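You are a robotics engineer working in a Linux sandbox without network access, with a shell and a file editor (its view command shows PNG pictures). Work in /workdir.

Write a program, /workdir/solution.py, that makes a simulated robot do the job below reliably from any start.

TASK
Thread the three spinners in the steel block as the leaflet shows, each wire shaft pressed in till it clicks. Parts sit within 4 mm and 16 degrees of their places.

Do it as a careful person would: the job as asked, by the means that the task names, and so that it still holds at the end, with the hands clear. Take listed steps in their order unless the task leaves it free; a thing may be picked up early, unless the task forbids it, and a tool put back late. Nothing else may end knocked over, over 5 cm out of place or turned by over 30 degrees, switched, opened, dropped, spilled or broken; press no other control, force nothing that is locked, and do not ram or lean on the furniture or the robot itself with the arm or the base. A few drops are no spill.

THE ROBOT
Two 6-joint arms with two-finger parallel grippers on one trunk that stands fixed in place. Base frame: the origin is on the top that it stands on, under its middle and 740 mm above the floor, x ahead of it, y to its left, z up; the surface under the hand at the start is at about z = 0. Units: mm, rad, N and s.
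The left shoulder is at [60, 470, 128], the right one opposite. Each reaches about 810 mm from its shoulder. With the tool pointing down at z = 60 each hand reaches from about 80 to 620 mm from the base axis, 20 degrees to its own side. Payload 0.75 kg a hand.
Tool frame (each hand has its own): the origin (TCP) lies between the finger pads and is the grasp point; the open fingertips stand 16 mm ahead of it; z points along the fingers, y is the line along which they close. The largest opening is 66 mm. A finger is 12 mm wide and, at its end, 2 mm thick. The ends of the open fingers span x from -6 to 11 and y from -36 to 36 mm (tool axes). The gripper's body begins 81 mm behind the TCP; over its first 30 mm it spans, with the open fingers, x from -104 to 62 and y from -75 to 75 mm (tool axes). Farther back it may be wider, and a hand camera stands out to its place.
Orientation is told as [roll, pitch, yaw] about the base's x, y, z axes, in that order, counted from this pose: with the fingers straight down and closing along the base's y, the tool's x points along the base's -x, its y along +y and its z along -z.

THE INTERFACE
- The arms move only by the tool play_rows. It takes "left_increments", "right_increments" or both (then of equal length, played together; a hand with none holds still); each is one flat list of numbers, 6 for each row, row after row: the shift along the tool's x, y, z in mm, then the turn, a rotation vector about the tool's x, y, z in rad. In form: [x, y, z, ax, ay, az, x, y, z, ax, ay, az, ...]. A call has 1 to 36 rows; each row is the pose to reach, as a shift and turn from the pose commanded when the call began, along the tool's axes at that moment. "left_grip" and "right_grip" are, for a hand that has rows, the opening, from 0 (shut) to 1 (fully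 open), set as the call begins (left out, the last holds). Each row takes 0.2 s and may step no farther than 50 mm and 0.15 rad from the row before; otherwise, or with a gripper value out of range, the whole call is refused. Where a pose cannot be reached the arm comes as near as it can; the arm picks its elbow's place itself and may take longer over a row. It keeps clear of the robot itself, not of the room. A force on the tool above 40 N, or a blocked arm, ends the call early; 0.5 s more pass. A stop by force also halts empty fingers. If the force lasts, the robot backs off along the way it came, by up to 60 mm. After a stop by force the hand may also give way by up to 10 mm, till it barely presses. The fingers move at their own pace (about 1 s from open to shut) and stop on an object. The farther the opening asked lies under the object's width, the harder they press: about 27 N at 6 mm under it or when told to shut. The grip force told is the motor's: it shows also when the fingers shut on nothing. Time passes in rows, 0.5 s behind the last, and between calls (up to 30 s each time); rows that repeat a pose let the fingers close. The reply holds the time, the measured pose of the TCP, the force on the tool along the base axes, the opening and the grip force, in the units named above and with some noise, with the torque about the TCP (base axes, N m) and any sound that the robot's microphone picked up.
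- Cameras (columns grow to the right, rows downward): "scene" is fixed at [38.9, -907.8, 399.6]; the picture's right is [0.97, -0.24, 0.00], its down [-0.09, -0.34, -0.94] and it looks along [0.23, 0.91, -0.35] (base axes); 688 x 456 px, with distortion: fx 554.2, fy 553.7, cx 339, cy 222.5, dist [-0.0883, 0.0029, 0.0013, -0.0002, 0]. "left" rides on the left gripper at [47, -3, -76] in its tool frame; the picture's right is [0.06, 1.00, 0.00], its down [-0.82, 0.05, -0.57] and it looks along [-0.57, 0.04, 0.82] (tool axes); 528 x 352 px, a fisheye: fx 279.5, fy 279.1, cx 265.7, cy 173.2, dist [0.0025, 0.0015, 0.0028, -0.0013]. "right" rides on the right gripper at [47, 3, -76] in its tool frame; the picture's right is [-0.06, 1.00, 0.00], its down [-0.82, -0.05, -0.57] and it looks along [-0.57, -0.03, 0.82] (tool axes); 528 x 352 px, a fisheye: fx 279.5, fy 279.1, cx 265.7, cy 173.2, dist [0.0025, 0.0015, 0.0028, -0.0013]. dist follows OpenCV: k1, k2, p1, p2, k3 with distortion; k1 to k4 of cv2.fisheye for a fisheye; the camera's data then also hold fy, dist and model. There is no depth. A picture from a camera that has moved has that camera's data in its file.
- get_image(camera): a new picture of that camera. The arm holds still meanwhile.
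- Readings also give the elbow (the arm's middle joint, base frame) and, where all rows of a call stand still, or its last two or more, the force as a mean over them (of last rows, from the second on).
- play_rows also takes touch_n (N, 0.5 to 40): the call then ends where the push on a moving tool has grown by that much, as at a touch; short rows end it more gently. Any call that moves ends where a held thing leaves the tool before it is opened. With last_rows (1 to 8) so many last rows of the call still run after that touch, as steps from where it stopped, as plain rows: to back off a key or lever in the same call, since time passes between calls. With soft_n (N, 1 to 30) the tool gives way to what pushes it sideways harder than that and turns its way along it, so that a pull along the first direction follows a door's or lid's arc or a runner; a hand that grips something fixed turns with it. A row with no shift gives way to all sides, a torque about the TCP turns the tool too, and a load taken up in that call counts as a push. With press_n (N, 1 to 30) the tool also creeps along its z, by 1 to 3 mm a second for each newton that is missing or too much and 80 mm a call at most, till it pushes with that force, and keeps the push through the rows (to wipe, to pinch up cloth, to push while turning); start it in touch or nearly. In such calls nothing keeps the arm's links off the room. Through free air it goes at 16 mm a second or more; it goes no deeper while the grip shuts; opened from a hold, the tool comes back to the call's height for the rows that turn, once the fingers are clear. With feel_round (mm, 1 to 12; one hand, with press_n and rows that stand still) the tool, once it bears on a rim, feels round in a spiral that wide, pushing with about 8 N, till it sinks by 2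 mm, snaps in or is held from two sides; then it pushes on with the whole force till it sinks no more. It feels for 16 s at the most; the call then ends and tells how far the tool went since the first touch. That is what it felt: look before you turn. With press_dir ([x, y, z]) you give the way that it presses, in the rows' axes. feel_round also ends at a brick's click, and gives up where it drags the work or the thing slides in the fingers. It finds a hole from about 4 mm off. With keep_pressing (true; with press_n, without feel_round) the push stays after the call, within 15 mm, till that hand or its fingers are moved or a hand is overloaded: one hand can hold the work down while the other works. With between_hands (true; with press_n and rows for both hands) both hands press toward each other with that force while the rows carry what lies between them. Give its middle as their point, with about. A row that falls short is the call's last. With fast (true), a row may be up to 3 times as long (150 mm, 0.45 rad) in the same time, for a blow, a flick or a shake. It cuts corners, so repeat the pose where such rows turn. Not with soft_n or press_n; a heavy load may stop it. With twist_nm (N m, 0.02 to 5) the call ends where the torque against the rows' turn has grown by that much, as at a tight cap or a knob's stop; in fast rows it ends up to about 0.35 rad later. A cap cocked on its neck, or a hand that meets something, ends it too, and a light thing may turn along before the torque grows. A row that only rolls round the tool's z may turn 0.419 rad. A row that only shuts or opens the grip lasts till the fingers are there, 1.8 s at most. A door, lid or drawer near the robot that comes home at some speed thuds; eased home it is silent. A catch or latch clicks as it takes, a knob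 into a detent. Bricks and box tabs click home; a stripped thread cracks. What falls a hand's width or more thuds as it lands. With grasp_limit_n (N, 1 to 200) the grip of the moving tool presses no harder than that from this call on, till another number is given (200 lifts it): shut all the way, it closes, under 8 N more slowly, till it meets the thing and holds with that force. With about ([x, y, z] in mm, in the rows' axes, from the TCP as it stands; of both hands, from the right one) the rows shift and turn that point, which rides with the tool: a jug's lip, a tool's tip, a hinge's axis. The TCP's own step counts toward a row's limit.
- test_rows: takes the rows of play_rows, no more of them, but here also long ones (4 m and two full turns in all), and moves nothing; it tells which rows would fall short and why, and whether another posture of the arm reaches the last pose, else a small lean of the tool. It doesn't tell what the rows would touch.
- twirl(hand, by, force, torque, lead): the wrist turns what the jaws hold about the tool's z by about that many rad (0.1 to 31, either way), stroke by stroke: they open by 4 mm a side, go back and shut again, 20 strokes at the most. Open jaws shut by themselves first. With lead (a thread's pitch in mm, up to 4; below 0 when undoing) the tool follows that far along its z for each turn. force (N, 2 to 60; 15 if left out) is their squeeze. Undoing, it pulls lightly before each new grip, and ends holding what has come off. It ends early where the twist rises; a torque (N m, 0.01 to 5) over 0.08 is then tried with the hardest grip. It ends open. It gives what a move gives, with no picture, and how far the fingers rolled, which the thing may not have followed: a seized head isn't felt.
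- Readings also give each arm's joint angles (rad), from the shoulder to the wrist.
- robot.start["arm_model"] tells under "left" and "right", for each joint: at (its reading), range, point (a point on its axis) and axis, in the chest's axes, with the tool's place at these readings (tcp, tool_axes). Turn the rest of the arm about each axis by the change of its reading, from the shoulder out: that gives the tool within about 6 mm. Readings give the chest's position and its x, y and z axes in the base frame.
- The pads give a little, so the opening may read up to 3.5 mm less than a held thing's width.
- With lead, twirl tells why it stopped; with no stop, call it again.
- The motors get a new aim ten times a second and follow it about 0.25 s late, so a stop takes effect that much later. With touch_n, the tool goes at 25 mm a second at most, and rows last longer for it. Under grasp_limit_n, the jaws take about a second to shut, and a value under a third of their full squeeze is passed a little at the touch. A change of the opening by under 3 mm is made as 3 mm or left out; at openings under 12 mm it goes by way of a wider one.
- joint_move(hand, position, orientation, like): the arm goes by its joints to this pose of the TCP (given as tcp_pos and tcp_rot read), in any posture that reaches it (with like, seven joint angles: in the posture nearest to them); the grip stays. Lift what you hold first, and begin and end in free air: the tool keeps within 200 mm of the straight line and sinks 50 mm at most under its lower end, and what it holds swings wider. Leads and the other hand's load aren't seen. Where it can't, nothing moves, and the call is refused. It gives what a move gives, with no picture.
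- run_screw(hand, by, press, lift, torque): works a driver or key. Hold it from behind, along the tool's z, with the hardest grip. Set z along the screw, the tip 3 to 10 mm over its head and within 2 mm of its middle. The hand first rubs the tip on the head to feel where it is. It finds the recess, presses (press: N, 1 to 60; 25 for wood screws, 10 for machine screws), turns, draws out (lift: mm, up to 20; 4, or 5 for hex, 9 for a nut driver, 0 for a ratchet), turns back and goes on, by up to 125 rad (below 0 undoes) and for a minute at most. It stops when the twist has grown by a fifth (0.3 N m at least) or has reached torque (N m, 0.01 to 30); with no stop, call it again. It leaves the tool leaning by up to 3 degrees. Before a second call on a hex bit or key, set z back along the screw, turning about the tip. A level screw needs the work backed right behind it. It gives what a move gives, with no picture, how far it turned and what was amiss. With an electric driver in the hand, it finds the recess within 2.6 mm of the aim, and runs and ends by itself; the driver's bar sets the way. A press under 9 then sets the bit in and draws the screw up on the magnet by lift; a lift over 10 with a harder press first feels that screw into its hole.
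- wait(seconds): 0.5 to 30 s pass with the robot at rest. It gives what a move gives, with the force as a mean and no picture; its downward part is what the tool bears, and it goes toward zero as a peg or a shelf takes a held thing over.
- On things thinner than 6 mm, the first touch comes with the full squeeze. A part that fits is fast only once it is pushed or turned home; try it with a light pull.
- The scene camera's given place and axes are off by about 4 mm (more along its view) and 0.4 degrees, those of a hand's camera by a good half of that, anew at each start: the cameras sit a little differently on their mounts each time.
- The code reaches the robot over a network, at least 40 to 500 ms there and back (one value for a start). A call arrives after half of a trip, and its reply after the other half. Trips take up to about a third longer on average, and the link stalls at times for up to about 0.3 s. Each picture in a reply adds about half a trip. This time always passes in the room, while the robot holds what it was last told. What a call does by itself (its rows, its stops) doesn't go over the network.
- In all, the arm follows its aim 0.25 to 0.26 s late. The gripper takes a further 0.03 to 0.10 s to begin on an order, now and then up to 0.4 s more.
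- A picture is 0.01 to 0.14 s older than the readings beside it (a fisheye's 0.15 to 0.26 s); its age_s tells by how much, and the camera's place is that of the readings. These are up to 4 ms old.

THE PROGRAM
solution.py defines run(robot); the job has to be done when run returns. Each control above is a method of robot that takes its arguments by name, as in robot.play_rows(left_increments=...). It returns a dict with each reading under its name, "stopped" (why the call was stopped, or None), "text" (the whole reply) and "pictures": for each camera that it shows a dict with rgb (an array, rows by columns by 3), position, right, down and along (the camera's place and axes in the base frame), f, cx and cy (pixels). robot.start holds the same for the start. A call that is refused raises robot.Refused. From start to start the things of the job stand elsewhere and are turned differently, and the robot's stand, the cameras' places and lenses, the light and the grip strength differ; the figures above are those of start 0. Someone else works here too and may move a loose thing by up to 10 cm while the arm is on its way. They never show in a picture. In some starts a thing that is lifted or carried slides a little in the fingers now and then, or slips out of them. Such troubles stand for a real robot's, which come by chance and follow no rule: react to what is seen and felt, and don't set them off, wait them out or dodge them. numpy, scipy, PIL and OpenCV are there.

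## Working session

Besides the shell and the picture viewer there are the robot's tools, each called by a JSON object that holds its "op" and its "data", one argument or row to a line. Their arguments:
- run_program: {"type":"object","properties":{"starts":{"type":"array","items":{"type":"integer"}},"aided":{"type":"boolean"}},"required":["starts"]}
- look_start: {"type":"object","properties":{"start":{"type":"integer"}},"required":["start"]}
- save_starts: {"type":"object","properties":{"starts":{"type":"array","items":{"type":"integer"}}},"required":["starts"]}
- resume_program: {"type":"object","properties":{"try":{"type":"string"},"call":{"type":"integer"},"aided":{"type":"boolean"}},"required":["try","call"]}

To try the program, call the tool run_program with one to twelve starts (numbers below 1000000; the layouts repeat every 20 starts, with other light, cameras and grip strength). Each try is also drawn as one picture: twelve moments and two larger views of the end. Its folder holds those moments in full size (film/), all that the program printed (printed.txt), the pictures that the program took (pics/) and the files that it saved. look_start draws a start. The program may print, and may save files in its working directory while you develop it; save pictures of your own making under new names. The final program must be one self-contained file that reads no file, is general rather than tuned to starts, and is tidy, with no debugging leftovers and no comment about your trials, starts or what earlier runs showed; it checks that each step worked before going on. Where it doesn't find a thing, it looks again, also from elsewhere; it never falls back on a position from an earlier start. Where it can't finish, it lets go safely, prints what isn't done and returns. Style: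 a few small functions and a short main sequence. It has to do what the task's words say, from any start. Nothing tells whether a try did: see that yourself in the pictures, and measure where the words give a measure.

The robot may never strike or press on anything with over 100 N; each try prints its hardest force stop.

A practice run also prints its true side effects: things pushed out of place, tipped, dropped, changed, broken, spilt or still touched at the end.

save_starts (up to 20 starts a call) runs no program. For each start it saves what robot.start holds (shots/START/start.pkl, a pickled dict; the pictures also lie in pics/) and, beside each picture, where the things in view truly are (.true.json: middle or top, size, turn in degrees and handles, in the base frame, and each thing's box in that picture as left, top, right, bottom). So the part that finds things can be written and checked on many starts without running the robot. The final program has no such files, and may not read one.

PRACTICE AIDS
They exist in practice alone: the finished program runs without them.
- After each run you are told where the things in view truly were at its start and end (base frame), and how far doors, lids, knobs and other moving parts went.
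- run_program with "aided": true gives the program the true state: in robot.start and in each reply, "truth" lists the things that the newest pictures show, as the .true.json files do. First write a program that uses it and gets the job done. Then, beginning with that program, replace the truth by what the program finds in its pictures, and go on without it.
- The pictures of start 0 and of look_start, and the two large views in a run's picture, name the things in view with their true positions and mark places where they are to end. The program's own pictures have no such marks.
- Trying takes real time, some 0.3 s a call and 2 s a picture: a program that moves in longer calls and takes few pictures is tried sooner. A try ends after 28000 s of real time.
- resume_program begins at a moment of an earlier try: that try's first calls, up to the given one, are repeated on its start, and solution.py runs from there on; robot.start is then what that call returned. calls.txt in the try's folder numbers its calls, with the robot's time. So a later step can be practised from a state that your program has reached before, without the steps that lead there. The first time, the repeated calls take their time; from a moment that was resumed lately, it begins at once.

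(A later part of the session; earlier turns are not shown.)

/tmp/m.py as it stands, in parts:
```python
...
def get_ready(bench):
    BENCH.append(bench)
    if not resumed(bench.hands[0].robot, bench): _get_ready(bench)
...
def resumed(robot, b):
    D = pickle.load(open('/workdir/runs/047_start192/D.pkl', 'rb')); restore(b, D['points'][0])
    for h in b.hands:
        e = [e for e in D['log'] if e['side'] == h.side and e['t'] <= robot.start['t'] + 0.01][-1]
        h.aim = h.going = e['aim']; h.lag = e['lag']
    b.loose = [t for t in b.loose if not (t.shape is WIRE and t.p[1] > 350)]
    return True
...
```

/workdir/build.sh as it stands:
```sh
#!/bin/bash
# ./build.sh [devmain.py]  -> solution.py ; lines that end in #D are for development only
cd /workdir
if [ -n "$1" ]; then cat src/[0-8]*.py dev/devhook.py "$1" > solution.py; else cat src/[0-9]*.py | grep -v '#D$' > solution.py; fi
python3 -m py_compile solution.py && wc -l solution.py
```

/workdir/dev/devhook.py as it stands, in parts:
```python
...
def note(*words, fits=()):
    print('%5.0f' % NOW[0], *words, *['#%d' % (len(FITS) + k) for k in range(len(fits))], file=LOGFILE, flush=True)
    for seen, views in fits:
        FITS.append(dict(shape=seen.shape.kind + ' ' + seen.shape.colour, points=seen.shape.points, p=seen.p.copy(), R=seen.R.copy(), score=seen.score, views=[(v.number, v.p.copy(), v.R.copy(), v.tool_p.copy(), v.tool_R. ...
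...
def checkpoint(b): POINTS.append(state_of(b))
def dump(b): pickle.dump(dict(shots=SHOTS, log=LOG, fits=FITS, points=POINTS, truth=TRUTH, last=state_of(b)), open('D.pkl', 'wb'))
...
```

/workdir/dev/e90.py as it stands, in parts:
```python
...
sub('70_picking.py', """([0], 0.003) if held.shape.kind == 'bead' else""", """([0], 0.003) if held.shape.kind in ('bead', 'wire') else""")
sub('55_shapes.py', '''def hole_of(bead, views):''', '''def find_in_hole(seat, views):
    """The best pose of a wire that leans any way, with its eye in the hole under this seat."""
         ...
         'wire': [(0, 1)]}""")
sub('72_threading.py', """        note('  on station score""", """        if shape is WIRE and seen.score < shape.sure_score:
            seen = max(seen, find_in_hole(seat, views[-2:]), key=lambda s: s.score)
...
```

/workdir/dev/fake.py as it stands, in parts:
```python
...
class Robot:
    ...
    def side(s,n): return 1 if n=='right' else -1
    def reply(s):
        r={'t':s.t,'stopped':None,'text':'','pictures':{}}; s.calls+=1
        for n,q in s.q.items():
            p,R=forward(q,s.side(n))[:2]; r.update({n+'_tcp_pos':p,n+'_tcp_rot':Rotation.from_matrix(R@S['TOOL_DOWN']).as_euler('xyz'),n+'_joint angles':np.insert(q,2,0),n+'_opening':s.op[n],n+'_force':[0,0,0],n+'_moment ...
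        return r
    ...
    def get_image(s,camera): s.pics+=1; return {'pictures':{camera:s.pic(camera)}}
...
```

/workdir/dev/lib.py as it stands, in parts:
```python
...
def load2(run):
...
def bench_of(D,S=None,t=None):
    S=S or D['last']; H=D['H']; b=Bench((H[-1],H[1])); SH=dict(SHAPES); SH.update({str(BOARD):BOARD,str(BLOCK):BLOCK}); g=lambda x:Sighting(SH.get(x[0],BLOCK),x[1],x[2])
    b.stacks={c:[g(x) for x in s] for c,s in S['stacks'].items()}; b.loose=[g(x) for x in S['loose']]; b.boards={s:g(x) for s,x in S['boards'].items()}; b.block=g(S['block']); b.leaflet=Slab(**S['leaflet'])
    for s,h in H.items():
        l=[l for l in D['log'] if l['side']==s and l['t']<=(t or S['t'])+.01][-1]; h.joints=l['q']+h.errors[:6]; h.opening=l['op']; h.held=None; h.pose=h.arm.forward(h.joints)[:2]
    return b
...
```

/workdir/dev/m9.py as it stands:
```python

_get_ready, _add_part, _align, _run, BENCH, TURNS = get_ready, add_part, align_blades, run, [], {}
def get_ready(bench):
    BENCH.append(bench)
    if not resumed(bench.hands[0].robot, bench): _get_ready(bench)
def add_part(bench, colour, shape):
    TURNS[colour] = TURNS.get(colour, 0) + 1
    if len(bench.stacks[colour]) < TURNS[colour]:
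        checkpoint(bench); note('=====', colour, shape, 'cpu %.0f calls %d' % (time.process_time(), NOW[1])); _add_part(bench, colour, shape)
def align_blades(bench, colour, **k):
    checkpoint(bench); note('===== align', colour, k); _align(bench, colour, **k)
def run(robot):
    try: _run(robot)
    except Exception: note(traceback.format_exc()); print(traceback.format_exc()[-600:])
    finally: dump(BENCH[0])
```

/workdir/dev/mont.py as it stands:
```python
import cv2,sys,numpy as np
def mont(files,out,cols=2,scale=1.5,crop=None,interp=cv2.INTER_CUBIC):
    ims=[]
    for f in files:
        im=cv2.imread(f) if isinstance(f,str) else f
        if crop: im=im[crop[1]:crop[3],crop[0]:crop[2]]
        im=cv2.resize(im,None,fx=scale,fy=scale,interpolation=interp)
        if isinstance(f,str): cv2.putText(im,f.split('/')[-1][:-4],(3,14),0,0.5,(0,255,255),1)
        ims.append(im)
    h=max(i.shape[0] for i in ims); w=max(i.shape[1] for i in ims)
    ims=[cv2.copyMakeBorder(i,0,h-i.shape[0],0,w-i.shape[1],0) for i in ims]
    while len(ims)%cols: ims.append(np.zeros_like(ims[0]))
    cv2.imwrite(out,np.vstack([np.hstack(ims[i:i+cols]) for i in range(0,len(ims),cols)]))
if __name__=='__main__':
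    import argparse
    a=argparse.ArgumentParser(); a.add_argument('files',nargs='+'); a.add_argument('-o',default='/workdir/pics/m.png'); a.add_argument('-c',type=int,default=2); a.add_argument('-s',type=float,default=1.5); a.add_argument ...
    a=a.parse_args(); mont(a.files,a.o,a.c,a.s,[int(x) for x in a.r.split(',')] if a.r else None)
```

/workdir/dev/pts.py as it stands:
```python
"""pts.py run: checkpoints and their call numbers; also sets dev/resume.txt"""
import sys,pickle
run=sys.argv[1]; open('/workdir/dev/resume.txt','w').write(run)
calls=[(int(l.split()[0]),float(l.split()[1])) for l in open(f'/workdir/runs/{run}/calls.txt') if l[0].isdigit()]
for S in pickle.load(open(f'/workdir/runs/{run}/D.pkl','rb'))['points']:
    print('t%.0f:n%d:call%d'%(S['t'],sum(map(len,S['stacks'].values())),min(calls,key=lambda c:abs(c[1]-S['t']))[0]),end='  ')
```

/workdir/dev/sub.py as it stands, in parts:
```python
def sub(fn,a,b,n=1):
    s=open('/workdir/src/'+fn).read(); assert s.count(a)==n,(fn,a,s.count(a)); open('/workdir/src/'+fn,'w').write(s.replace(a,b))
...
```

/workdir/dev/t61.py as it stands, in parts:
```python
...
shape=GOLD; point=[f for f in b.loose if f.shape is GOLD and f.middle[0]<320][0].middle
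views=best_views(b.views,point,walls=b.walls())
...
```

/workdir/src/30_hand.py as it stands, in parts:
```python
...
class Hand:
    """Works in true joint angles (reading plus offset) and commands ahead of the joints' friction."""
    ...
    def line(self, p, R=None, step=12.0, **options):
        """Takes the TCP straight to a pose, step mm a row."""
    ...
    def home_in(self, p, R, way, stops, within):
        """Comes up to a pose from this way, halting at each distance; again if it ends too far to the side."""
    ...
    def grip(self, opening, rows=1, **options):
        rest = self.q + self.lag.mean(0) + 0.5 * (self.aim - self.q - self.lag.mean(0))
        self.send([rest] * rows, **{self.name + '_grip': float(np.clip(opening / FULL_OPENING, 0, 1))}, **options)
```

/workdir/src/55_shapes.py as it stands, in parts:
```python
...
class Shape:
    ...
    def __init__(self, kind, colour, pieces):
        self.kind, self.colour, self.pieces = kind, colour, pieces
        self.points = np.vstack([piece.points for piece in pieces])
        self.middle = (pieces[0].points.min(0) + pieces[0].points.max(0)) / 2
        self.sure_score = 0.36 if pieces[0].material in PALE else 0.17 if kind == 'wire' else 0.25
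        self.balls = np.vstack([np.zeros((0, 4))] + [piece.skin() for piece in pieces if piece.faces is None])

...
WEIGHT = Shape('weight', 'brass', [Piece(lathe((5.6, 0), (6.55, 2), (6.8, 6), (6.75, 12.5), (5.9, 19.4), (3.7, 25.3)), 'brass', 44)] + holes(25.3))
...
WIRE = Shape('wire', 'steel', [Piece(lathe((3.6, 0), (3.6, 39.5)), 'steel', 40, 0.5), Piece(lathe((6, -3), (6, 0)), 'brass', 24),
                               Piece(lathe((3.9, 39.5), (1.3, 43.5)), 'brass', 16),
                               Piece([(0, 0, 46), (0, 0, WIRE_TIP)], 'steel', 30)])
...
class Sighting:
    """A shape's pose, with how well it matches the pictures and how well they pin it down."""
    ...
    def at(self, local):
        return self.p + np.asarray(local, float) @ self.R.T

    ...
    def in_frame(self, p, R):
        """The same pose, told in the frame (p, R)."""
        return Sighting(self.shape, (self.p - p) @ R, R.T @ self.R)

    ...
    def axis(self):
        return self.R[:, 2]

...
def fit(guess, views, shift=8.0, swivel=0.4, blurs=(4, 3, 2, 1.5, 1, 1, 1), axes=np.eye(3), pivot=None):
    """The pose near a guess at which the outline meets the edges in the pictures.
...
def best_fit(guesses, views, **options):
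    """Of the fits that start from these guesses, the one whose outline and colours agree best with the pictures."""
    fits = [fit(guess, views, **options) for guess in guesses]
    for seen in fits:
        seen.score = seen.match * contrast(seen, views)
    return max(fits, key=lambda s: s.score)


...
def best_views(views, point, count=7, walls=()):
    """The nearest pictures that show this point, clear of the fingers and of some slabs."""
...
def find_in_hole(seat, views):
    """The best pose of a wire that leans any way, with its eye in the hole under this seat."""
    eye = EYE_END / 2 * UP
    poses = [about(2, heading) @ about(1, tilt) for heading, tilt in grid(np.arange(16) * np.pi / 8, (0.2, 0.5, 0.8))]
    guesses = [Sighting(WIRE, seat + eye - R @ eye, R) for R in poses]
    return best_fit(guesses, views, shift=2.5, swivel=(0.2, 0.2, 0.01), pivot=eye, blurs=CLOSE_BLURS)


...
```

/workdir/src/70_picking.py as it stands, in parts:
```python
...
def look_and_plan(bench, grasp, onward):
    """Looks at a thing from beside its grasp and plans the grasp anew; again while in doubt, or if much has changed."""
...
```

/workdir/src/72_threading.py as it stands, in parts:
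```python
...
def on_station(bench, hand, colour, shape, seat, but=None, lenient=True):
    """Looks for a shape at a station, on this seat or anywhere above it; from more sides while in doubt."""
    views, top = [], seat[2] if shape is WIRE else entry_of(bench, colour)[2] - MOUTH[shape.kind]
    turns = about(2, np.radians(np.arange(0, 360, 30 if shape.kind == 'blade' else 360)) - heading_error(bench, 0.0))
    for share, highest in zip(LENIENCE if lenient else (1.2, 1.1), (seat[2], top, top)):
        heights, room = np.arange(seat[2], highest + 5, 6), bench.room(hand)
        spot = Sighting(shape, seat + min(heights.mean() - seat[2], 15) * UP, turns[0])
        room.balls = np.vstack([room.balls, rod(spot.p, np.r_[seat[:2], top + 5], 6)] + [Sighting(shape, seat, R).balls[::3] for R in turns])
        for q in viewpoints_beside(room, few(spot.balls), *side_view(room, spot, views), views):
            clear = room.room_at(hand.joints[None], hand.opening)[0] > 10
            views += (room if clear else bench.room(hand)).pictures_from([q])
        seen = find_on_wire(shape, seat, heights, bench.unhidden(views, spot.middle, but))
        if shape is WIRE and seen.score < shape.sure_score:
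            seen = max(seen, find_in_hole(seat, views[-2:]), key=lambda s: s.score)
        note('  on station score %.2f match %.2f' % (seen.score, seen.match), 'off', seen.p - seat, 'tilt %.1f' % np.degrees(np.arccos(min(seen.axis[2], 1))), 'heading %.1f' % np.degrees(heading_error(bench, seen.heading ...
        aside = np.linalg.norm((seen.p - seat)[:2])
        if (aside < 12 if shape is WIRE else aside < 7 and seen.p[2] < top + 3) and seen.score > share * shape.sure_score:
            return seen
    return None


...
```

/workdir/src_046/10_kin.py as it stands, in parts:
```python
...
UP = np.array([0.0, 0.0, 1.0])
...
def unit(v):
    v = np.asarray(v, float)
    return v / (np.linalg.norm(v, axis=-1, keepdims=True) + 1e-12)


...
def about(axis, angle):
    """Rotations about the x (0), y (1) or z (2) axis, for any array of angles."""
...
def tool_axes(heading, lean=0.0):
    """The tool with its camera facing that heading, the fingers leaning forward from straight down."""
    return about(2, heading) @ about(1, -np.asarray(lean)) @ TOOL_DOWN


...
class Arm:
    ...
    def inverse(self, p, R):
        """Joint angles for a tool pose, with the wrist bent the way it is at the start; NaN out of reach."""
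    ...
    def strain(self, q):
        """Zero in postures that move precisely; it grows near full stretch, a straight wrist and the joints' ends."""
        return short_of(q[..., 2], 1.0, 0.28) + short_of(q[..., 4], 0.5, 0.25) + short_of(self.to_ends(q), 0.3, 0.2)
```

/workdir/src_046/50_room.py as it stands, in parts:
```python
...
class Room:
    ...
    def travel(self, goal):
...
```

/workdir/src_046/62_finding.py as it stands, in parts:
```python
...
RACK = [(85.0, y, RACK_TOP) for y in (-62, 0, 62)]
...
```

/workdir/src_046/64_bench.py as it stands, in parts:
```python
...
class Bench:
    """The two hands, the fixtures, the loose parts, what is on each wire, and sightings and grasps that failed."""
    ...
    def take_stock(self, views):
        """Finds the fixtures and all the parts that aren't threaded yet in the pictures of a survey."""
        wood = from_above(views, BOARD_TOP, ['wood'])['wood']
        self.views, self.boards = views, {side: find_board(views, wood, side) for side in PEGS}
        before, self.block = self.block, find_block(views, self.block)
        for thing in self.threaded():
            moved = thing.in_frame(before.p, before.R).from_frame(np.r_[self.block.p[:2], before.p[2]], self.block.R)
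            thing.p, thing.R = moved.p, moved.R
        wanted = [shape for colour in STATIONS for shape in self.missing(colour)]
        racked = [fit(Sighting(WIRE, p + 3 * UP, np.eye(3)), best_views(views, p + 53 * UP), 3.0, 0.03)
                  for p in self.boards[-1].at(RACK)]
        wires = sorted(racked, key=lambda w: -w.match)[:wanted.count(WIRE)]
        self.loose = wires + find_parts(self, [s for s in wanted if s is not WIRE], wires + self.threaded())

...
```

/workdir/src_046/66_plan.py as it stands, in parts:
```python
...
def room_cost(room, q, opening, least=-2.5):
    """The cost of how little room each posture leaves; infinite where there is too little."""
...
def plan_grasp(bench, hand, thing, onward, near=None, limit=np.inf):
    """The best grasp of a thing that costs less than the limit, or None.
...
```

```bash
cd /workdir; grep -v 'depth\|hover\|lift\|loose\|along\|in hand\|descent\|push' runs/048_start192/log.txt | cut -c1-190 | head -90
```

```text
  323 ===== purple steel wire cpu 1 calls 1
  323 !!!!! test ['attempt', 'put_on']
  475   on station score 0.15 match 0.36 off [-6.2 -0.3  7.7] tilt 27.3 heading 103.0 #0
  482   on station score 0.17 match 0.38 off [2.5 0.3 2.6] tilt 25.4 heading 102.5 #1
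  487  plan left steel wire at [339.8 234.1  32.2] tilt 0 cost 1.9 w8 op20 lean 45 slant 45 pad [ 8.0 16.0]
  497   sharpen steel wire score 0.32 match 0.56 moved [-0.7 -0.3  1.6] turned 0.2 tilt 0.3 low 30.7 #2
  497   replanned left steel wire at [339.1 233.9  33.7] tilt 0 cost 2.0 w8 op20 lean 45 slant 45 pad [ 8.0 16.0]
  511   shut 6.6 off [-0.2  0.1 -0.1] [-0.1 -0.1  0.1]
  521   held score 0.26 match 0.56 moved [-0.1  0.7 -0.0] turned [0.3 0.0 0.1] y 0.65 lean 45 op 6.6 #4
  535   held score 0.15 match 0.47 moved [-0.1  0.8  0.0] turned [ 0.7 -0.0  1.9] y 0.81 lean 45 op 6.6 #5
  535   target match 0.64 moved [ 0.1 -1.4 -0.6] spread [0.2 0.2 0.3] #6
  539    >> stopped in row 4 (left hand): the force on the tool passed its limit at 40 N (the readings are from after the stop); the commanded pose is now the measured one
  546    >> stopped in row 5 (left hand): the force on the tool passed its limit at 40 N (the readings are from after the stop); the commanded pose is now the measured one
  546 !!!!! stopped in row 5 (left hand): the force on the tool passed its limit at 40 N (the readings are from after the stop); the commanded pose is now the measured one ['attempt', 'put_o
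  548    >> stopped in row 5 (left hand): the force on the tool passed its limit at 40 N (the readings are from after the stop); the commanded pose is now the measured one
  548 !!!!! stopped in row 5 (left hand): the force on the tool passed its limit at 40 N (the readings are from after the stop); the commanded pose is now the measured one ['start_afresh', '
  553   lay down [339.1 233.9  33.7] tilt 0
  717   on station score 0.27 match 0.50 off [0.2 0.8 1.1] tilt 0.9 heading -101.0 #7
  722  plan right steel wire at [334.0 -62.6  26.2] tilt 0 cost 2.6 w8 op20 lean 45 slant 45 pad [ 8.0 16.0]
  730   sharpen steel wire score 0.25 match 0.44 moved [-0.9 -0.7  0.0] turned 0.2 tilt 0.2 low 23.1 #8
  730   replanned right steel wire at [333.1 -63.2  26.2] tilt 0 cost 2.4 w8 op20 lean 45 slant 45 pad [ 8.0 16.0]
  741   shut 6.2 off [ 0.1 -0.1  0.1] [0.1 0.1 0.1]
  744   held score 0.35 match 0.59 moved [0.2 0.1 1.0] turned [-2.5  0.0 -0.1] y 0.14 lean 45 op 6.2 #10
  748   held score 0.36 match 0.58 moved [0.1 0.3 1.2] turned [-3.9  0.0  0.5] y 0.32 lean 45 op 6.2 #11
  748   target match 0.63 moved [-1.0  1.0  0.6] spread [0.2 0.1 0.2] #12
  770   seated [0.3 0.0 1.9] 6.2
  774    >> heard: snap
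  784   on station score 0.27 match 0.52 off [ 1.3 -1.5 -0.4] tilt 1.5 heading -100.7 #13
  790 ===== green steel wire cpu 41 calls 229
  790  plan left steel wire at [338.0 232.9  33.3] tilt 3 cost 2.0 w8 op20 lean 45 slant 45 pad [ 8.0 16.0]
  799   sharpen steel wire score 0.01 match 0.14 moved [ 0.7  8.8 -2.3] turned 29.8 tilt 26.9 low 27.8 #14
  804   sharpen steel wire score 0.03 match 0.13 moved [0.2 1.9 0.6] turned 2.7 tilt 0.1 low 30.9 #15
  810   sharpen steel wire score 0.04 match 0.17 moved [ 4.5  9.5 -4.5] turned 26.2 tilt 24.7 low 25.4 #16
  810 !!!!! the steel wire is not where it was ['attempt', 'fetch', 'fetch', 'pick_up', 'look_and_plan']
  938  plan left steel wire at [339.1 357.0  33.1] tilt 3 cost 1.9 w8 op20 lean 45 slant 43 pad [ 8.0 16.0]
  966   sharpen steel wire score 0.03 match 0.18 moved [-0.7 -5.3 -5.8] turned 2.8 tilt 0.1 low 24.3 #17
  975   sharpen steel wire score 0.02 match 0.25 moved [-0.2 -0.4  0.1] turned 48.3 tilt 2.6 low 29.9 #18
  986   sharpen steel wire score 0.02 match 0.25 moved [-0.7 -0.6  0.2] turned 51.4 tilt 3.4 low 30.0 #19
  986 !!!!! the steel wire is not where it was ['attempt', 'fetch', 'fetch', 'pick_up', 'look_and_plan']
 1111  plan left steel wire at [338.0 233.1  33.0] tilt 2 cost 1.9 w8 op20 lean 45 slant 43 pad [ 8.0 16.0]
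 1138   sharpen steel wire score 0.02 match 0.27 moved [ 1.2 13.0 -5.9] turned 31.4 tilt 32.8 low 24.5 #20
 1144   sharpen steel wire score 0.02 match 0.26 moved [ 1.3 13.8 -7.0] turned 54.3 tilt 36.8 low 24.0 #21
 1149   sharpen steel wire score 0.02 match 0.24 moved [ 1.8 12.8 -5.9] turned 30.6 tilt 31.9 low 24.3 #22
 1149 !!!!! the steel wire is not where it was ['attempt', 'fetch', 'fetch', 'pick_up', 'look_and_plan']
 1157    >> left hand out of reach, approached as far as the arm can: row 3 (row 3: joint 5 at its end (1 is at the shoulder); short by 5.0 mm and 0.0 rad)
 1279  plan left steel wire at [337.6 232.9  33.9] tilt 2 cost 1.9 w8 op20 lean 45 slant 43 pad [ 8.0 16.0]
 1306   sharpen steel wire score 0.01 match 0.15 moved [ 3.8 13.3 -7.4] turned 30.1 tilt 31.4 low 23.8 #23
 1311   sharpen steel wire score 0.04 match 0.18 moved [ 4.2 -3.8 -0.6] turned 20.5 tilt 16.7 low 29.6 #24
 1317   sharpen steel wire score 0.02 match 0.13 moved [ 8.3  5.7 -9.8] turned 1.9 tilt 0.1 low 21.1 #25
 1317 !!!!! the steel wire is not where it was ['attempt', 'fetch', 'fetch', 'pick_up', 'look_and_plan']
 1442  plan left steel wire at [339.9 234.8  31.1] tilt 2 cost 1.9 w8 op20 lean 45 slant 43 pad [ 8.0 16.0]
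 1470   sharpen steel wire score 0.05 match 0.18 moved [ 2.1  7.6 -6.0] turned 2.2 tilt 0.2 low 22.1 #26
 1476   sharpen steel wire score 0.06 match 0.19 moved [ 5.4 13.3 -8.8] turned 45.7 tilt 44.6 low 21.7 #27
 1482   sharpen steel wire score 0.03 match 0.20 moved [ 3.5  5.6 -1.8] turned 30.8 tilt 27.2 low 26.1 #28
 1482 !!!!! the steel wire is not where it was ['attempt', 'fetch', 'fetch', 'pick_up', 'look_and_plan']
 1608  plan left steel wire at [339.4 295.7  32.8] tilt 1 cost 1.9 w8 op20 lean 45 slant 44 pad [ 8.0 16.0]
 1638   sharpen steel wire score 0.28 match 0.57 moved [-0.5 -0.8  0.8] turned 0.6 tilt 0.1 low 30.6 #29
 1638   replanned left steel wire at [338.7 294.7  33.6] tilt 0 cost 2.0 w8 op20 lean 45 slant 45 pad [ 8.0 16.0]
 1655   shut 6.2 off [0.7 0.3 1.2] [-0.1 -0.2 -0.3]
 1665   held score 0.27 match 0.58 moved [-0.1  0.8  0.1] turned [ 1.1  0.0 -0.2] y 0.77 lean 45 op 6.2 #31
 1679   held score 0.30 match 0.65 moved [-0.0  0.7  0.0] turned [ 0.8 -0.0 -0.1] y 0.71 lean 45 op 6.2 #32
 1679   target match 0.61 moved [-0.0  1.4 -0.1] spread [0.3 0.1 0.2] #33
 1679 !!!!! test put back ['attempt', 'put_on']
 1686   lay down [338.7 294.7  33.6] tilt 0
 1861   on station score 0.01 match 0.14 off [ 1.4 -2.9  3.0] tilt 4.0 heading -123.8 #34
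 1871   on station score 0.00 match 0.15 off [ 3.0 -0.7 -2.9] tilt 21.4 heading -52.8 #35
 1876  plan left steel wire at [338.9 296.2  32.9] tilt 0 cost 1.9 w8 op20 lean 45 slant 45 pad [ 8.0 16.0]
 1886   sharpen steel wire score 0.32 match 0.54 moved [-0.4 -0.0  0.8] turned 0.0 tilt 0.3 low 30.6 #36
 1886   replanned left steel wire at [338.5 296.2  33.7] tilt 0 cost 1.9 w8 op20 lean 45 slant 45 pad [ 8.0 16.0]
 1896   shut 6.6 off [-0.2 -0.7  0.3] [ 0.2 -0.0 -0.0]
 1906   held score 0.23 match 0.64 moved [-0.0  0.6  0.3] turned [ 0.6 -0.0  0.1] y 0.57 lean 45 op 6.6 #38
 1922   held score 0.17 match 0.54 moved [0.0 0.6 0.3] turned [ 0.8 -0.0  0.8] y 0.59 lean 45 op 6.6 #39
 1922   target match 0.86 moved [ 0.5 -0.9  0.1] spread [0.2 0.4 0.3] #40
 1939   seated [-0.1  0.0  0.5] 6.6
 1941    >> heard: snap
 1952   on station score 0.28 match 0.52 off [-0.7 -0.2  0.0] tilt 2.4 heading -101.1 #41
 1958 ===== orange steel wire cpu 177 calls 786
 1958  plan left steel wire at [339.1 357.6  34.8] tilt 1 cost 1.9 w8 op20 lean 45 slant 44 pad [ 8.0 16.0]
 1967   sharpen steel wire score 0.02 match 0.17 moved [ 0.1  9.7 -5.8] turned 51.7 tilt 29.3 low 25.9 #42
 1973   sharpen steel wire score 0.02 match 0.18 moved [-0.2  7.9 -4.6] turned 40.6 tilt 26.1 low 26.9 #43
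 1978   sharpen steel wire score 0.01 match 0.17 moved [-0.3  7.6 -4.4] turned 39.3 tilt 25.8 low 27.1 #44
 1978 !!!!! the steel wire is not where it was ['attempt', 'fetch', 'fetch', 'pick_up', 'look_and_plan']
 2101  plan left steel wire at [339.0 356.7  33.0] tilt 3 cost 1.9 w8 op20 lean 45 slant 43 pad [ 8.0 16.0]
 2130   sharpen steel wire score 0.02 match 0.21 moved [-1.9  0.5  3.3] turned 3.3 tilt 0.2 low 33.3 #45
 2138   sharpen steel wire score 0.02 match 0.22 moved [-2.3  1.6  3.3] turned 3.5 tilt 0.5 low 33.3 #46
 2146   sharpen steel wire score 0.02 match 0.25 moved [-1.8  1.2  2.0] turned 3.5 tilt 0.4 low 32.0 #47
 2146 !!!!! the steel wire is not where it was ['attempt', 'fetch', 'fetch', 'pick_up', 'look_and_plan']
 2269  plan left steel wire at [337.6 233.1  32.3] tilt 1 cost 1.9 w8 op20 lean 45 slant 44 pad [ 8.0 16.0]
 2301   sharpen steel wire score 0.02 match 0.09 moved [ 8.8 -5.6 -5.9] turned 1.5 tilt 0.1 low 23.4 #48
 2306   sharpen steel wire score 0.01 match 0.14 moved [4.4 3.4 3.4] turned 13.2 tilt 8.9 low 32.1 #49
```

```bash
cd /workdir/dev; grep -n "^def " lib.py; sed -n '/^def load2/,/^def [a-z_]*(/p' lib.py | head -40; sed -n '/^def bench_of/,/^def /p' lib.py
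```

```text
6:def virt(v,X,mm,px=300,up=UP,img=None):
18:def ortho(v,centre,mm,res,z,yaw=0):
26:def load_old(run,errors=None):
38:def load(run,relocate=True):
48:def draw(v,fs,X=None,mm=80,px=260,label=None):
57:def seeing(V,X,n=8,margin=3):
60:def vray(v,X,mm,px,uv,up=UP):
65:def tri(L):
68:def offline_bench(s,redo=False):
79:def load2(run):
94:def bench_of(D,S=None,t=None):
100:def note(*a,**k): print(*a)
101:def truth_of(s):
108:def resurvey(run):
113:def any_bench(s):
120:def fake_stacks(b,nsteps):
128:def top_view(b,centre,mm=200,px=400,extra=()):
def load2(run):
    D=pickle.load(open(f'/workdir/runs/{run}/D.pkl','rb')); files=[f for f in sorted(glob.glob(f'/workdir/runs/{run}/pics/*.png'),key=lambda f:int(os.path.basename(f).split('_')[0])) if not os.path.basename(f).startswith('000_')]
    files=files[len(files)-len(D['shots']):]; H={}
    for s,d in D['last']['hands'].items():
        h=H[s]=FakeHand(s,PIC0); h.errors,h.mounts,h.grey=d['errors'],d['mounts'],d['grey']; h.lens.__dict__.update(d['lens']); h.arm.__dict__.update(d['arm']); h.arm.offsets=h.errors[:6]
    def view(n,pose=None):
        d=D['shots'][n]; v=View.__new__(View); v.__dict__.update(d); v.hand=H[d['side']]; v.lens=v.hand.lens; v.even=v.clear=None; v.rgb=cv2.imread(files[n])[...,::-1]; v.number=n; v.locate(); v.uncovered()
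        if pose: v.p,v.R,v.tool_p,v.tool_R=pose
        return v
    def fitted(k):
        f=D['fits'][k]; kind,colour=f['shape'].split()
        shape=Shape('hole',colour,marks(colour,STATIONS[colour])) if kind=='hole' else Shape('tip',colour,[Piece(f['points'],'steel',30)]) if kind=='tip' else SHAPES[colour+' '+kind]
        s=Sighting(shape,f['p'],f['R']); s.score=f['score']; return s,[view(v[0],v[1:]) for v in f['views']]
    D['view'],D['fitted'],D['H']=view,fitted,H
    return D
def bench_of(D,S=None,t=None):
def bench_of(D,S=None,t=None):
    S=S or D['last']; H=D['H']; b=Bench((H[-1],H[1])); SH=dict(SHAPES); SH.update({str(BOARD):BOARD,str(BLOCK):BLOCK}); g=lambda x:Sighting(SH.get(x[0],BLOCK),x[1],x[2])
    b.stacks={c:[g(x) for x in s] for c,s in S['stacks'].items()}; b.loose=[g(x) for x in S['loose']]; b.boards={s:g(x) for s,x in S['boards'].items()}; b.block=g(S['block']); b.leaflet=Slab(**S['leaflet'])
    for s,h in H.items():
        l=[l for l in D['log'] if l['side']==s and l['t']<=(t or S['t'])+.01][-1]; h.joints=l['q']+h.errors[:6]; h.opening=l['op']; h.held=None; h.pose=h.arm.forward(h.joints)[:2]
    return b
def note(*a,**k): print(*a)
```

```bash
cd /workdir/dev; export OPENBLAS_NUM_THREADS=1; cat > t91.py <<'E'
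from lib import *
def show(D,first,tag):
    b=bench_of(D,D['points'][0]); views=[D['view'](n) for n in range(first,first+28)]
    out=[]
    for p in b.boards[-1].at(RACK):
        s=best_fit([Sighting(WIRE,p+3*UP,np.eye(3))],best_views(views,p+53*UP),shift=3.0,swivel=0.03)
        out.append('y%.0f %.2f/%.2f'%(p[1],s.score,s.match))
    print(tag,*out,sep='   ')
for run in sorted(os.path.basename(r) for r in glob.glob('/workdir/runs/047_*')):
    show(load2(run),0,run)
D=load2('048_start192'); z=np.array([s['read'][0][2] for s in D['shots']]); side=np.array([s['side'] for s in D['shots']])
starts=[i for i in range(len(z)-27) if (z[i:i+28]>230).all() and (side[i:i+14]==-1).all() and (side[i+14:i+28]==1).all()]
for i in starts[:11]: show(D,i,'t%.0f'%D['shots'][i]['t'])
E
python3 t91.py
```

```text
047_start185   y234 0.22/0.54   y296 0.25/0.61   y358 0.23/0.57
047_start186   y244 0.20/0.52   y306 0.19/0.49   y368 0.19/0.45
047_start188   y189 0.21/0.50   y251 0.20/0.51   y313 0.21/0.55
047_start189   y180 0.19/0.47   y241 0.22/0.51   y303 0.18/0.50
047_start191   y189 0.16/0.43   y251 0.16/0.43   y313 0.17/0.45
047_start192   y235 0.15/0.41   y297 0.18/0.47   y359 0.19/0.47
047_start193   y259 0.12/0.40   y320 0.09/0.31   y381 0.06/0.22
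047_start197   y195 0.16/0.44   y257 0.15/0.45   y319 0.15/0.42
047_start198   y185 0.12/0.35   y245 0.14/0.39   y306 0.18/0.46
047_start199   y183 0.23/0.54   y245 0.23/0.56   y307 0.18/0.47
t592   y235 0.02/0.21   y297 0.08/0.33   y359 0.01/0.18
t1174   y235 0.01/0.32   y297 0.15/0.49   y359 0.03/0.29
t1340   y235 0.05/0.30   y297 0.18/0.46   y359 0.02/0.28
t1507   y235 0.04/0.30   y297 0.16/0.45   y359 0.01/0.23
t1727   y235 0.03/0.22   y297 0.15/0.43   y359 0.02/0.26
t2002   y235 0.02/0.22   y297 0.01/0.18   y359 0.02/0.25
t2168   y235 0.01/0.25   y297 0.02/0.27   y359 0.02/0.25
t2338   y235 0.02/0.32   y297 0.03/0.22   y359 0.01/0.24
t2681   y235 0.01/0.17   y297 0.01/0.20   y359 0.01/0.18
t2857   y235 0.00/0.23   y297 0.03/0.29   y359 0.02/0.20
```

```bash
cd /workdir/dev; export OPENBLAS_NUM_THREADS=1; cat > e91.py <<'E'
from sub import *
sub('64_bench.py', """        racked = [fit(Sighting(WIRE, p + 3 * UP, np.eye(3)), best_views(views, p + 53 * UP), 3.0, 0.03)
                  for p in self.boards[-1].at(RACK)]
        wires = sorted(racked, key=lambda w: -w.match)[:wanted.count(WIRE)]
""", """        racked = [best_fit([Sighting(WIRE, p + 3 * UP, np.eye(3))], best_views(views, p + 53 * UP), shift=3.0, swivel=0.03)
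                  for p in self.boards[-1].at(RACK)]
        wires = [wire for wire in sorted(racked, key=lambda w: -w.score)[:wanted.count(WIRE)] if wire.score > 0.04]
""")
sub('55_shapes.py', "0.17 if kind == 'wire'", "0.125 if kind == 'wire'")
sub('72_threading.py', """        if shape is WIRE and seen.score < shape.sure_score:
            seen = max(seen, find_in_hole(seat, views[-2:]), key=lambda s: s.score)
""", """        if shape is WIRE and seen.score < 0.8 * shape.sure_score:
            seen = find_in_hole(seat, views[-2:])
""")
E
python3 e91.py; cd ..; diff src_hold/70_picking.py src_041/70_picking.py; diff src_hold/30_hand.py src_041/30_hand.py; ls -d runs/03[5-9]* runs/040*; cat dev/m10.py
```

```text
127,151c127
< def hold_board(bench, grasp, board):
<     """Presses the other hand's fingertips on a board beside a planned grasp; tells whether there was a way."""
<     hand, taker = bench.other(grasp.hand), grasp.hand.arm
<     room = bench.room(hand)
<     room.balls = np.vstack([room.balls] + [arm_balls(taker, taker.inverse(grasp.p + rise * UP, grasp.R)) for rise in (0, 30, 60)])
<     spots = board.at(grid(np.arange(-90, 91, 15), np.arange(-75, 76, 15), BOARD_TOP))
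<     far, R = np.linalg.norm(spots - grasp.p, axis=1), tool_axes(*np.radians(grid(np.arange(0, 360, 20), (20, 35, 50, 60))).T)
<     j, k = grid(np.flatnonzero(far < 110), np.arange(len(R))).astype(int).T
<     p = spots[j] - R[k] @ FINGERTIPS
<     low, high = (hand.arm.inverse(p + rise * UP, R[k]) for rise in (9, 40))
<     cost = far[j] / 8 + np.maximum(room_cost(room, low, 0.0), room_cost(room, high, 0.0)) + hand.arm.strain(low)
<     best = np.nan_to_num(cost, nan=np.inf, posinf=np.inf).argmin()
<     note(' hold', spots[j[best]], 'far %.0f cost %.1f' % (far[j[best]], cost[best]), 'slant %.0f' % np.degrees(np.arccos(-R[k[best], 2, 2])))  #D
<     if not np.isfinite(cost[best]):
<         return False
<     hand.grip(0, 6)
<     bench.room(hand).travel(high[best])
<     for rise in (20, 10, 3):
<         hand.line(p[best] + rise * UP, R[k[best]], step=4, learn=rise > 10)
<     hand.bear_down(26)
<     note('  holding', hand.pose[0] - p[best], hand.force)  #D
<     return True
< 
< 
< def grasp_and_lift(bench, planned, onward):
---
> def pick_up(bench, planned, onward):
164,176d139
< 
< 
< def pick_up(bench, grasp, onward):
<     """Takes a thing if it can. The other hand holds the board down for a weight, which binds on its pin."""
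<     board, helper = peg_in(bench, grasp.thing)[1], bench.other(grasp.hand)
<     failed_before = any(np.linalg.norm(missed.thing.p - grasp.thing.p) < 12 for missed in bench.missed)
<     if not (board and (grasp.thing.shape is WEIGHT or failed_before) and hold_board(bench, grasp, board)):
<         return grasp_and_lift(bench, grasp, onward)
<     taken = grasp_and_lift(bench, grasp, onward)
<     helper.ease_off()
<     helper.line(helper.pose[0] + 35 * UP, step=6)
<     park(bench, helper)
<     return taken
runs/035_start156
runs/036_start156
runs/037_start156
runs/038_start156
runs/039_start156
runs/040_start156

def run(robot):
    bench = Bench((Hand(robot, 'left'), Hand(robot, 'right')))
    try:
        if not resumed(robot, bench): get_ready(bench)
        checkpoint(bench)
        thing = max([t for t in bench.loose if t.shape is WEIGHT], key=lambda t: t.p[2])
        coaxial = lambda held: 30 * (held.axis[2] > -0.99)
        grasp = best_grasp(bench, [thing], lambda h: coaxial)
        grasp = look_and_plan(bench, grasp, coaxial); hand = grasp.hand
        hand.held = close_on(bench, grasp)
        p, R = hand.pose; room = bench.room(hand, but=thing)
        for rise in (6, 9, 12, 15, 18, 21):
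            q = hand.arm.inverse(p + rise * UP, R); hand.line(p + rise * UP, R, step=2, learn=False)
            arc = np.c_[np.tile(q[:5], (45, 1)), np.linspace(-2.9, 2.9, 45)]
            fine = room.room_at(arc, 14) > 4; k = abs(arc[:, 5] - q[5]).argmin()
            lo, hi = k - fine[:k][::-1].cumprod().sum(), k + fine[k + 1:].cumprod().sum()
            for _ in range(2): hand.follow(np.vstack([arc[k:hi], arc[hi:lo:-1], arc[lo:k + 1]]), learn=False)
            truth = robot.get_image(camera='scene')['truth']
            note('   at', rise, lo, k, hi, hand.pose[0] - p, hand.opening, [(t['name'][-6:], t['centre'], t.get('tilt'), t.get('turn')) for t in truth if 'centre' in t and t['centre'][1] > 100 and t['centre'][1] < 240])
        hand.line(p + 35 * UP, R, step=4)
    except Exception: note(traceback.format_exc()); print(traceback.format_exc()[-600:])
    finally: dump(bench)
```

```bash
cd /workdir; for r in runs/037* runs/038* runs/039* runs/040*; do echo "## $r"; grep -v 'loose\|sharpen\|in hand' $r/log.txt | cut -c1-200 | head -48; done 2>/dev/null | head -150
```

```text
## runs/037_start156
  128 resumed 128.0 128.0
  128 left brass weight at [306.7 169.7  15.9] tilt 1 cost 0.6 w14 op27 lean 50 slant 51 pad [ 2.5 10.5]
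  128  hold [358.4 139.9  12.0] far 70 cost 4.9 slant 60
  145   holding [2.7 1.7 6.8] [-3.4 -5.4 20.8]
  156   replanned left brass weight at [304.8 169.8  17.4] tilt 0 cost 0.5 w14 op27 lean 50 slant 50 pad [2.5 8.0]
  168   shut 12.8 off [ 0.4 -1.8 -0.4] [ 0.1  0.0 -0.1]
  171    lift 6.0 [-0.2 -0.3 -5.6]
  173    lift 11.0 [ -0.9   3.1 -11.1]
  177    lift 17.0 [ -2.0   3.9 -16.3]
  180   along [ 1.1 17.7 22.8 23.1]
  182   held score 0.41 match 0.51 moved [ 0.0  0.6 -1.5] turned [-2.7 -0.0 -0.0] y 0.62 lean 50 op 12.5 #2
  193 True
  193 [(' skirt', [339.0, 236.0, 58.0], 10), ('weight', [297.0, 170.0, 60.0], 6), (' skirt', [375.0, 185.0, 58.0], 9), ('weight', [286.0, 276.0, 56.0], 10), (' shaft', [435.0, 324.0, 101.0], 10)]
## runs/038_start156
  128 resumed 128.0 128.0
  128 left brass weight at [306.7 169.7  15.9] tilt 1 cost 0.6 w14 op27 lean 50 slant 51 pad [ 2.5 10.5]
  128  hold [333.3 154.8  12.0] far 43 cost 8.6 slant 60
  145    >> stopped in row 7 (right hand): the force on the tool passed its limit at 40 N (the readings are from after the stop); the commanded pose is now the measured one
  145 Traceback (most recent call last):
  File "solution.py", line 2335, in run
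    hold_board(bench, grasp, bench.boards[-1]); helper = bench.other(grasp.hand)
    ~~~~~~~~~~^^^^^^^^^^^^^^^^^^^^^^^^^^^^^^^^
  File "solution.py", line 1735, in hold_board
    hand.send(hand.aim + np.outer((3, 6, 10, 14, 18, 22, 22), hand.per_newton()))
    ~~~~~~~~~^^^^^^^^^^^^^^^^^^^^^^^^^^^^^^^^^^^^^^^^^^^^^^^^^^^^^^^^^^^^^^^^^^^^
  File "solution.py", line 323, in send
    raise Stopped(self.reply['stopped'])
<run_path>.Stopped: stopped in row 7 (right hand): the force on the tool passed its limit at 40 N (the readings are from after the stop); the commanded pose is now the measured one

## runs/039_start156
  128 resumed 128.0 128.0
  128 left brass weight at [306.7 169.7  15.9] tilt 1 cost 0.6 w14 op27 lean 50 slant 51 pad [ 2.5 10.5]
  128  hold [333.3 154.8  12.0] far 43 cost 8.6 slant 60
  144    push 4 [ 1.0  0.3 -0.1] [ 0.1 -0.4 -0.0] F [ 0.5  0.4 10.9] raw 11 False
  145    push 7 [ 2.5  0.2 -0.1] [-0.2 -1.1  0.3] F [ 6.4  7.3 14.8] raw 18 False
  147    push 10 [ 2.1 -0.5 -0.1] [-0.3 -1.0  0.3] F [13.8 17.9 17.6] raw 29 False
  147   holding [ 2.7 -0.7  6.8] [13.8 17.9 17.6]
  158   replanned None
  158 Traceback (most recent call last):
  File "solution.py", line 2331, in run
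    grasp = look_and_plan(bench, grasp, onward(grasp.hand)); hand = grasp.hand
                                                                    ^^^^^^^^^^
AttributeError: 'NoneType' object has no attribute 'hand'

## runs/040_start156
  128 resumed 128.0 128.0
  137   replanned left brass weight at [306.5 170.5  18.0] tilt 0 cost 0.2 w14 op27 lean -0 slant 0 pad [0.0 8.0]
  149   shut 12.2 off [0.3 0.0 0.3] [-0.0  0.2 -0.0]
  155    at 6 23 23 23 [-0.6  1.1  2.4] 12.5 [(' skirt', [347.0, 233.0, 38.0], 1, None), ('weight', [296.0, 175.0, 33.0], 1, None), (' skirt', [373.0, 174.0, 42.0], 1, None)]
  161    at 9 23 23 23 [-0.8  1.9  3.2] 12.5 [(' skirt', [347.0, 233.0, 39.0], 1, None), ('weight', [295.0, 176.0, 34.0], 1, None), (' skirt', [372.0, 174.0, 43.0], 1, None)]
  168    at 12 23 23 23 [-0.2  2.3  6.7] 12.5 [(' skirt', [347.0, 233.0, 41.0], 2, None), ('weight', [296.0, 176.0, 37.0], 1, None), (' skirt', [373.0, 175.0, 45.0], 2, None)]
  174    at 15 23 23 23 [1.0 0.7 9.1] 12.5 [(' skirt', [348.0, 232.0, 43.0], 3, None), ('weight', [297.0, 175.0, 39.0], 2, None), (' skirt', [375.0, 174.0, 46.0], 3, None)]
  220    at 18 0 23 44 [ 2.7 -2.3 18.6] 12.5 [(' skirt', [349.0, 231.0, 46.0], 5, None), ('weight', [299.0, 172.0, 48.0], 2, None), (' skirt', [376.0, 173.0, 55.0], 5, None)]
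  265    at 21 0 23 44 [ 3.8 -2.1 22.9] 12.5 [(' skirt', [352.0, 229.0, 49.0], 6, None), ('weight', [300.0, 171.0, 52.0], 2, None), (' skirt', [378.0, 170.0, 51.0], 6, None)]
```

```bash
cd /workdir/dev; export OPENBLAS_NUM_THREADS=1; python3 pts.py 035_start156; cat resume.txt; echo; cat > t92.py <<'E'
from lib import *
D=load2('035_start156'); b=bench_of(D,D['points'][0])
thing=max([t for t in b.loose if t.shape is WEIGHT], key=lambda t: t.p[2]); B=b.boards[-1]
print(thing.p, thing.in_frame(B.p,B.R).p, B.p, np.degrees(B.heading))
CORNER=np.array([9.5,0,16.])
for hand in b.hands:
    room=b.room(hand,but=thing); room.sunk=0
    for lean in (50,55,60,65):
        hs=np.radians(np.arange(0,360,15)); R=tool_axes(hs,np.radians(lean)); ahead=unit(R[:,:,2]*[1,1,0])
        p=np.r_[thing.p[:2],12+3]+16*ahead-R@CORNER; q=hand.arm.inverse(p,R)
        c=room_cost(room,q,24.)+hand.arm.strain(q)
        print(hand.side,lean,[(int(round(np.degrees(h))),round(float(x),1)) for h,x in zip(hs,c) if np.isfinite(x)])
E
python3 t92.py
```

```text
t128:n0:call62  035_start156
[ 306.67  169.74   15.91] [-71.49 -59.85  15.91] [ 377.77  230.06    0.  ] 0.3774605080646373
-1 50 [(0, 0.0), (15, 0.0), (30, 0.0), (45, 0.0), (60, 0.0), (75, 0.0), (90, 0.0), (105, 1.2), (300, 1.4), (330, 0.2), (345, 0.0)]
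-1 55 [(0, 0.0), (15, 0.0), (30, 0.0), (45, 0.0), (60, 0.0), (75, 0.0), (90, 0.2), (105, 1.9), (330, 0.5), (345, 0.0)]
-1 60 [(0, 0.2), (15, 0.2), (30, 0.2), (45, 0.2), (60, 0.2), (75, 0.2), (90, 0.9), (330, 0.8), (345, 0.2)]
-1 65 []
1 50 [(30, 1.1), (45, 0.0), (60, 0.8), (75, 1.1), (90, 0.0), (105, 1.7)]
1 55 [(30, 0.5), (45, 0.0), (90, 0.1), (105, 1.2)]
1 60 [(30, 0.5), (45, 0.2), (90, 0.4), (105, 1.1)]
1 65 []
```

```bash
cd /workdir/dev; cat > m14.py <<'E'

CORNER = np.array([9.5, 0, 16.0])
def run(robot):
    bench = Bench((Hand(robot, 'left'), Hand(robot, 'right')))
    def tell(*w):
        truth = robot.get_image(camera='scene')['truth']
        note('   ', *w, 'op', hand.opening, 'F', hand.force, hand.reply['left_moment'], [(t['name'][-6:], t['centre'], t.get('tilt')) for t in truth if 'centre' in t and t['centre'][1] > 100 and t['centre'][1] < 240])
    try:
        if not resumed(robot, bench): get_ready(bench)
        checkpoint(bench); hand = bench.hands[0]
        thing = max([t for t in bench.loose if t.shape is WEIGHT], key=lambda t: t.p[2])
        grasp = look_and_plan(bench, plan_grasp(bench, hand, thing, lambda held: 10 * abs(held.axis[0] + 0.77)), lambda held: 0.0)
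        heading = np.radians(30); ahead = about(2, heading)[:, 0]
        def pose(lean, reach, height):
            R = tool_axes(heading, np.radians(lean)); return np.r_[thing.p[:2], 12 + height] + reach * ahead - R @ CORNER, R
        hand.grip(26, 4); tell('start', thing.p)
        p, R = pose(58, 17, 3); bench.room(hand).travel(hand.arm.inverse(p - 30 * R[:, 2], R))
        for stroke in range(3):
            hand.home_in(p, R, -R[:, 2], (17, 9, 4, 0) if stroke == 0 else (6, 3, 0), 0.9)
            hand.line(*pose(58, 17, -10), step=2, learn=False); tell('pressed', hand.pose[0] - pose(58, 17, 0)[0])
            hand.grip(0, 6, grasp_limit_n=200); tell('shut')
            grip_at = R.T @ (13 * UP - 17 * ahead)
            for lean in (54, 50, 46, 42, 38):
                reach = -(tool_axes(heading, np.radians(lean)) @ grip_at) @ ahead
                hand.line(*pose(lean, reach, -10), step=1, learn=False); tell('lean', lean, '%.1f' % np.degrees(np.arccos(-hand.pose[1][2, 2])), hand.pose[0] - pose(lean, reach, 0)[0])
            hand.grip(26, 4); hand.line(*pose(38, reach, 5), step=3, learn=False); tell('open')
            hand.line(p - 8 * R[:, 2], R, step=3)
        hand.line(p - 30 * R[:, 2], R); tell('end')
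    except Exception: note(traceback.format_exc()); print(traceback.format_exc()[-600:])
    finally: dump(bench)
E
cat m9.py m14.py > /tmp/m.py; cd ..; ./build.sh /tmp/m.py
```

```text
2355 solution.py
```

{"op": "resume_program", "data": {
  "try": "035_start156",
  "call": 62,
  "aided": true
}}

```text
start 156: the program ran to its end; ended at 269 s after 76 calls; force stops 0; side effects: none; picture: runs/049_start156/film.png
truly, at the start (base frame, mm): steel threading block middle [289.0, -59.0, 11.0], turned 178.0 degrees; spinner skirt middle [346.0, 231.0, 36.0], turned 0.0 degrees; brass bullet weight middle [295.0, 173.0, 30.0], turned -172.0 degrees; spinner bead middle [261.0, -343.0, 26.0], turned -83.0 degrees; spinner bead middle [249.0, -252.0, 26.0], turned -83.0 degrees; spinner blade middle [431.0, -269.0, 11.0], turned -93.0 degrees; spinner bead middle [304.0, -268.0, 26.0], turned -83.0 degrees; spinner skirt middle [372.0, 172.0, 41.0], turned -89.0 degrees; brass bullet weight middle [295.0, 280.0, 25.0], turned 19.0 degrees; spinner bead middle [310.0, -314.0, 26.0], turned -83.0 degrees; spinner blade middle [273.0, -393.0, 9.0], turned 2.0 degrees; spinner bead middle [243.0, -207.0, 26.0], turned -83.0 degrees; spinner skirt middle [318.0, 400.0, 12.0], turned -35.0 degrees; brass bullet weight middle [384.0, 353.0, 7.0], turned -178.0 degrees; spinner bead middle [298.0, -223.0, 26.0], turned -83.0 degrees; spinner blade middle [337.0, -358.0, 11.0], turned -172.0 degrees
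truly, at the end (base frame, mm): steel threading block middle [289.0, -59.0, 11.0], turned 178.0 degrees; spinner skirt middle [345.0, 230.0, 36.0], turned -1.0 degrees; brass bullet weight middle [293.0, 173.0, 32.0], turned -154.0 degrees; spinner bead middle [261.0, -343.0, 26.0], turned -83.0 degrees; spinner bead middle [249.0, -252.0, 26.0], turned -83.0 degrees; spinner blade middle [431.0, -269.0, 11.0], turned -93.0 degrees; spinner bead middle [304.0, -268.0, 26.0], turned -83.0 degrees; spinner skirt middle [370.0, 172.0, 41.0], turned -91.0 degrees; brass bullet weight middle [294.0, 280.0, 25.0], turned 18.0 degrees; spinner bead middle [310.0, -314.0, 26.0], turned -83.0 degrees; spinner blade middle [273.0, -393.0, 9.0], turned 2.0 degrees; spinner bead middle [243.0, -207.0, 26.0], turned -83.0 degrees; spinner skirt middle [318.0, 400.0, 12.0], turned -35.0 degrees; brass bullet weight middle [384.0, 353.0, 7.0], turned -178.0 degrees; spinner bead middle [298.0, -223.0, 26.0], turned -83.0 degrees; spinner blade middle [337.0, -358.0, 11.0], turned -172.0 degrees
```

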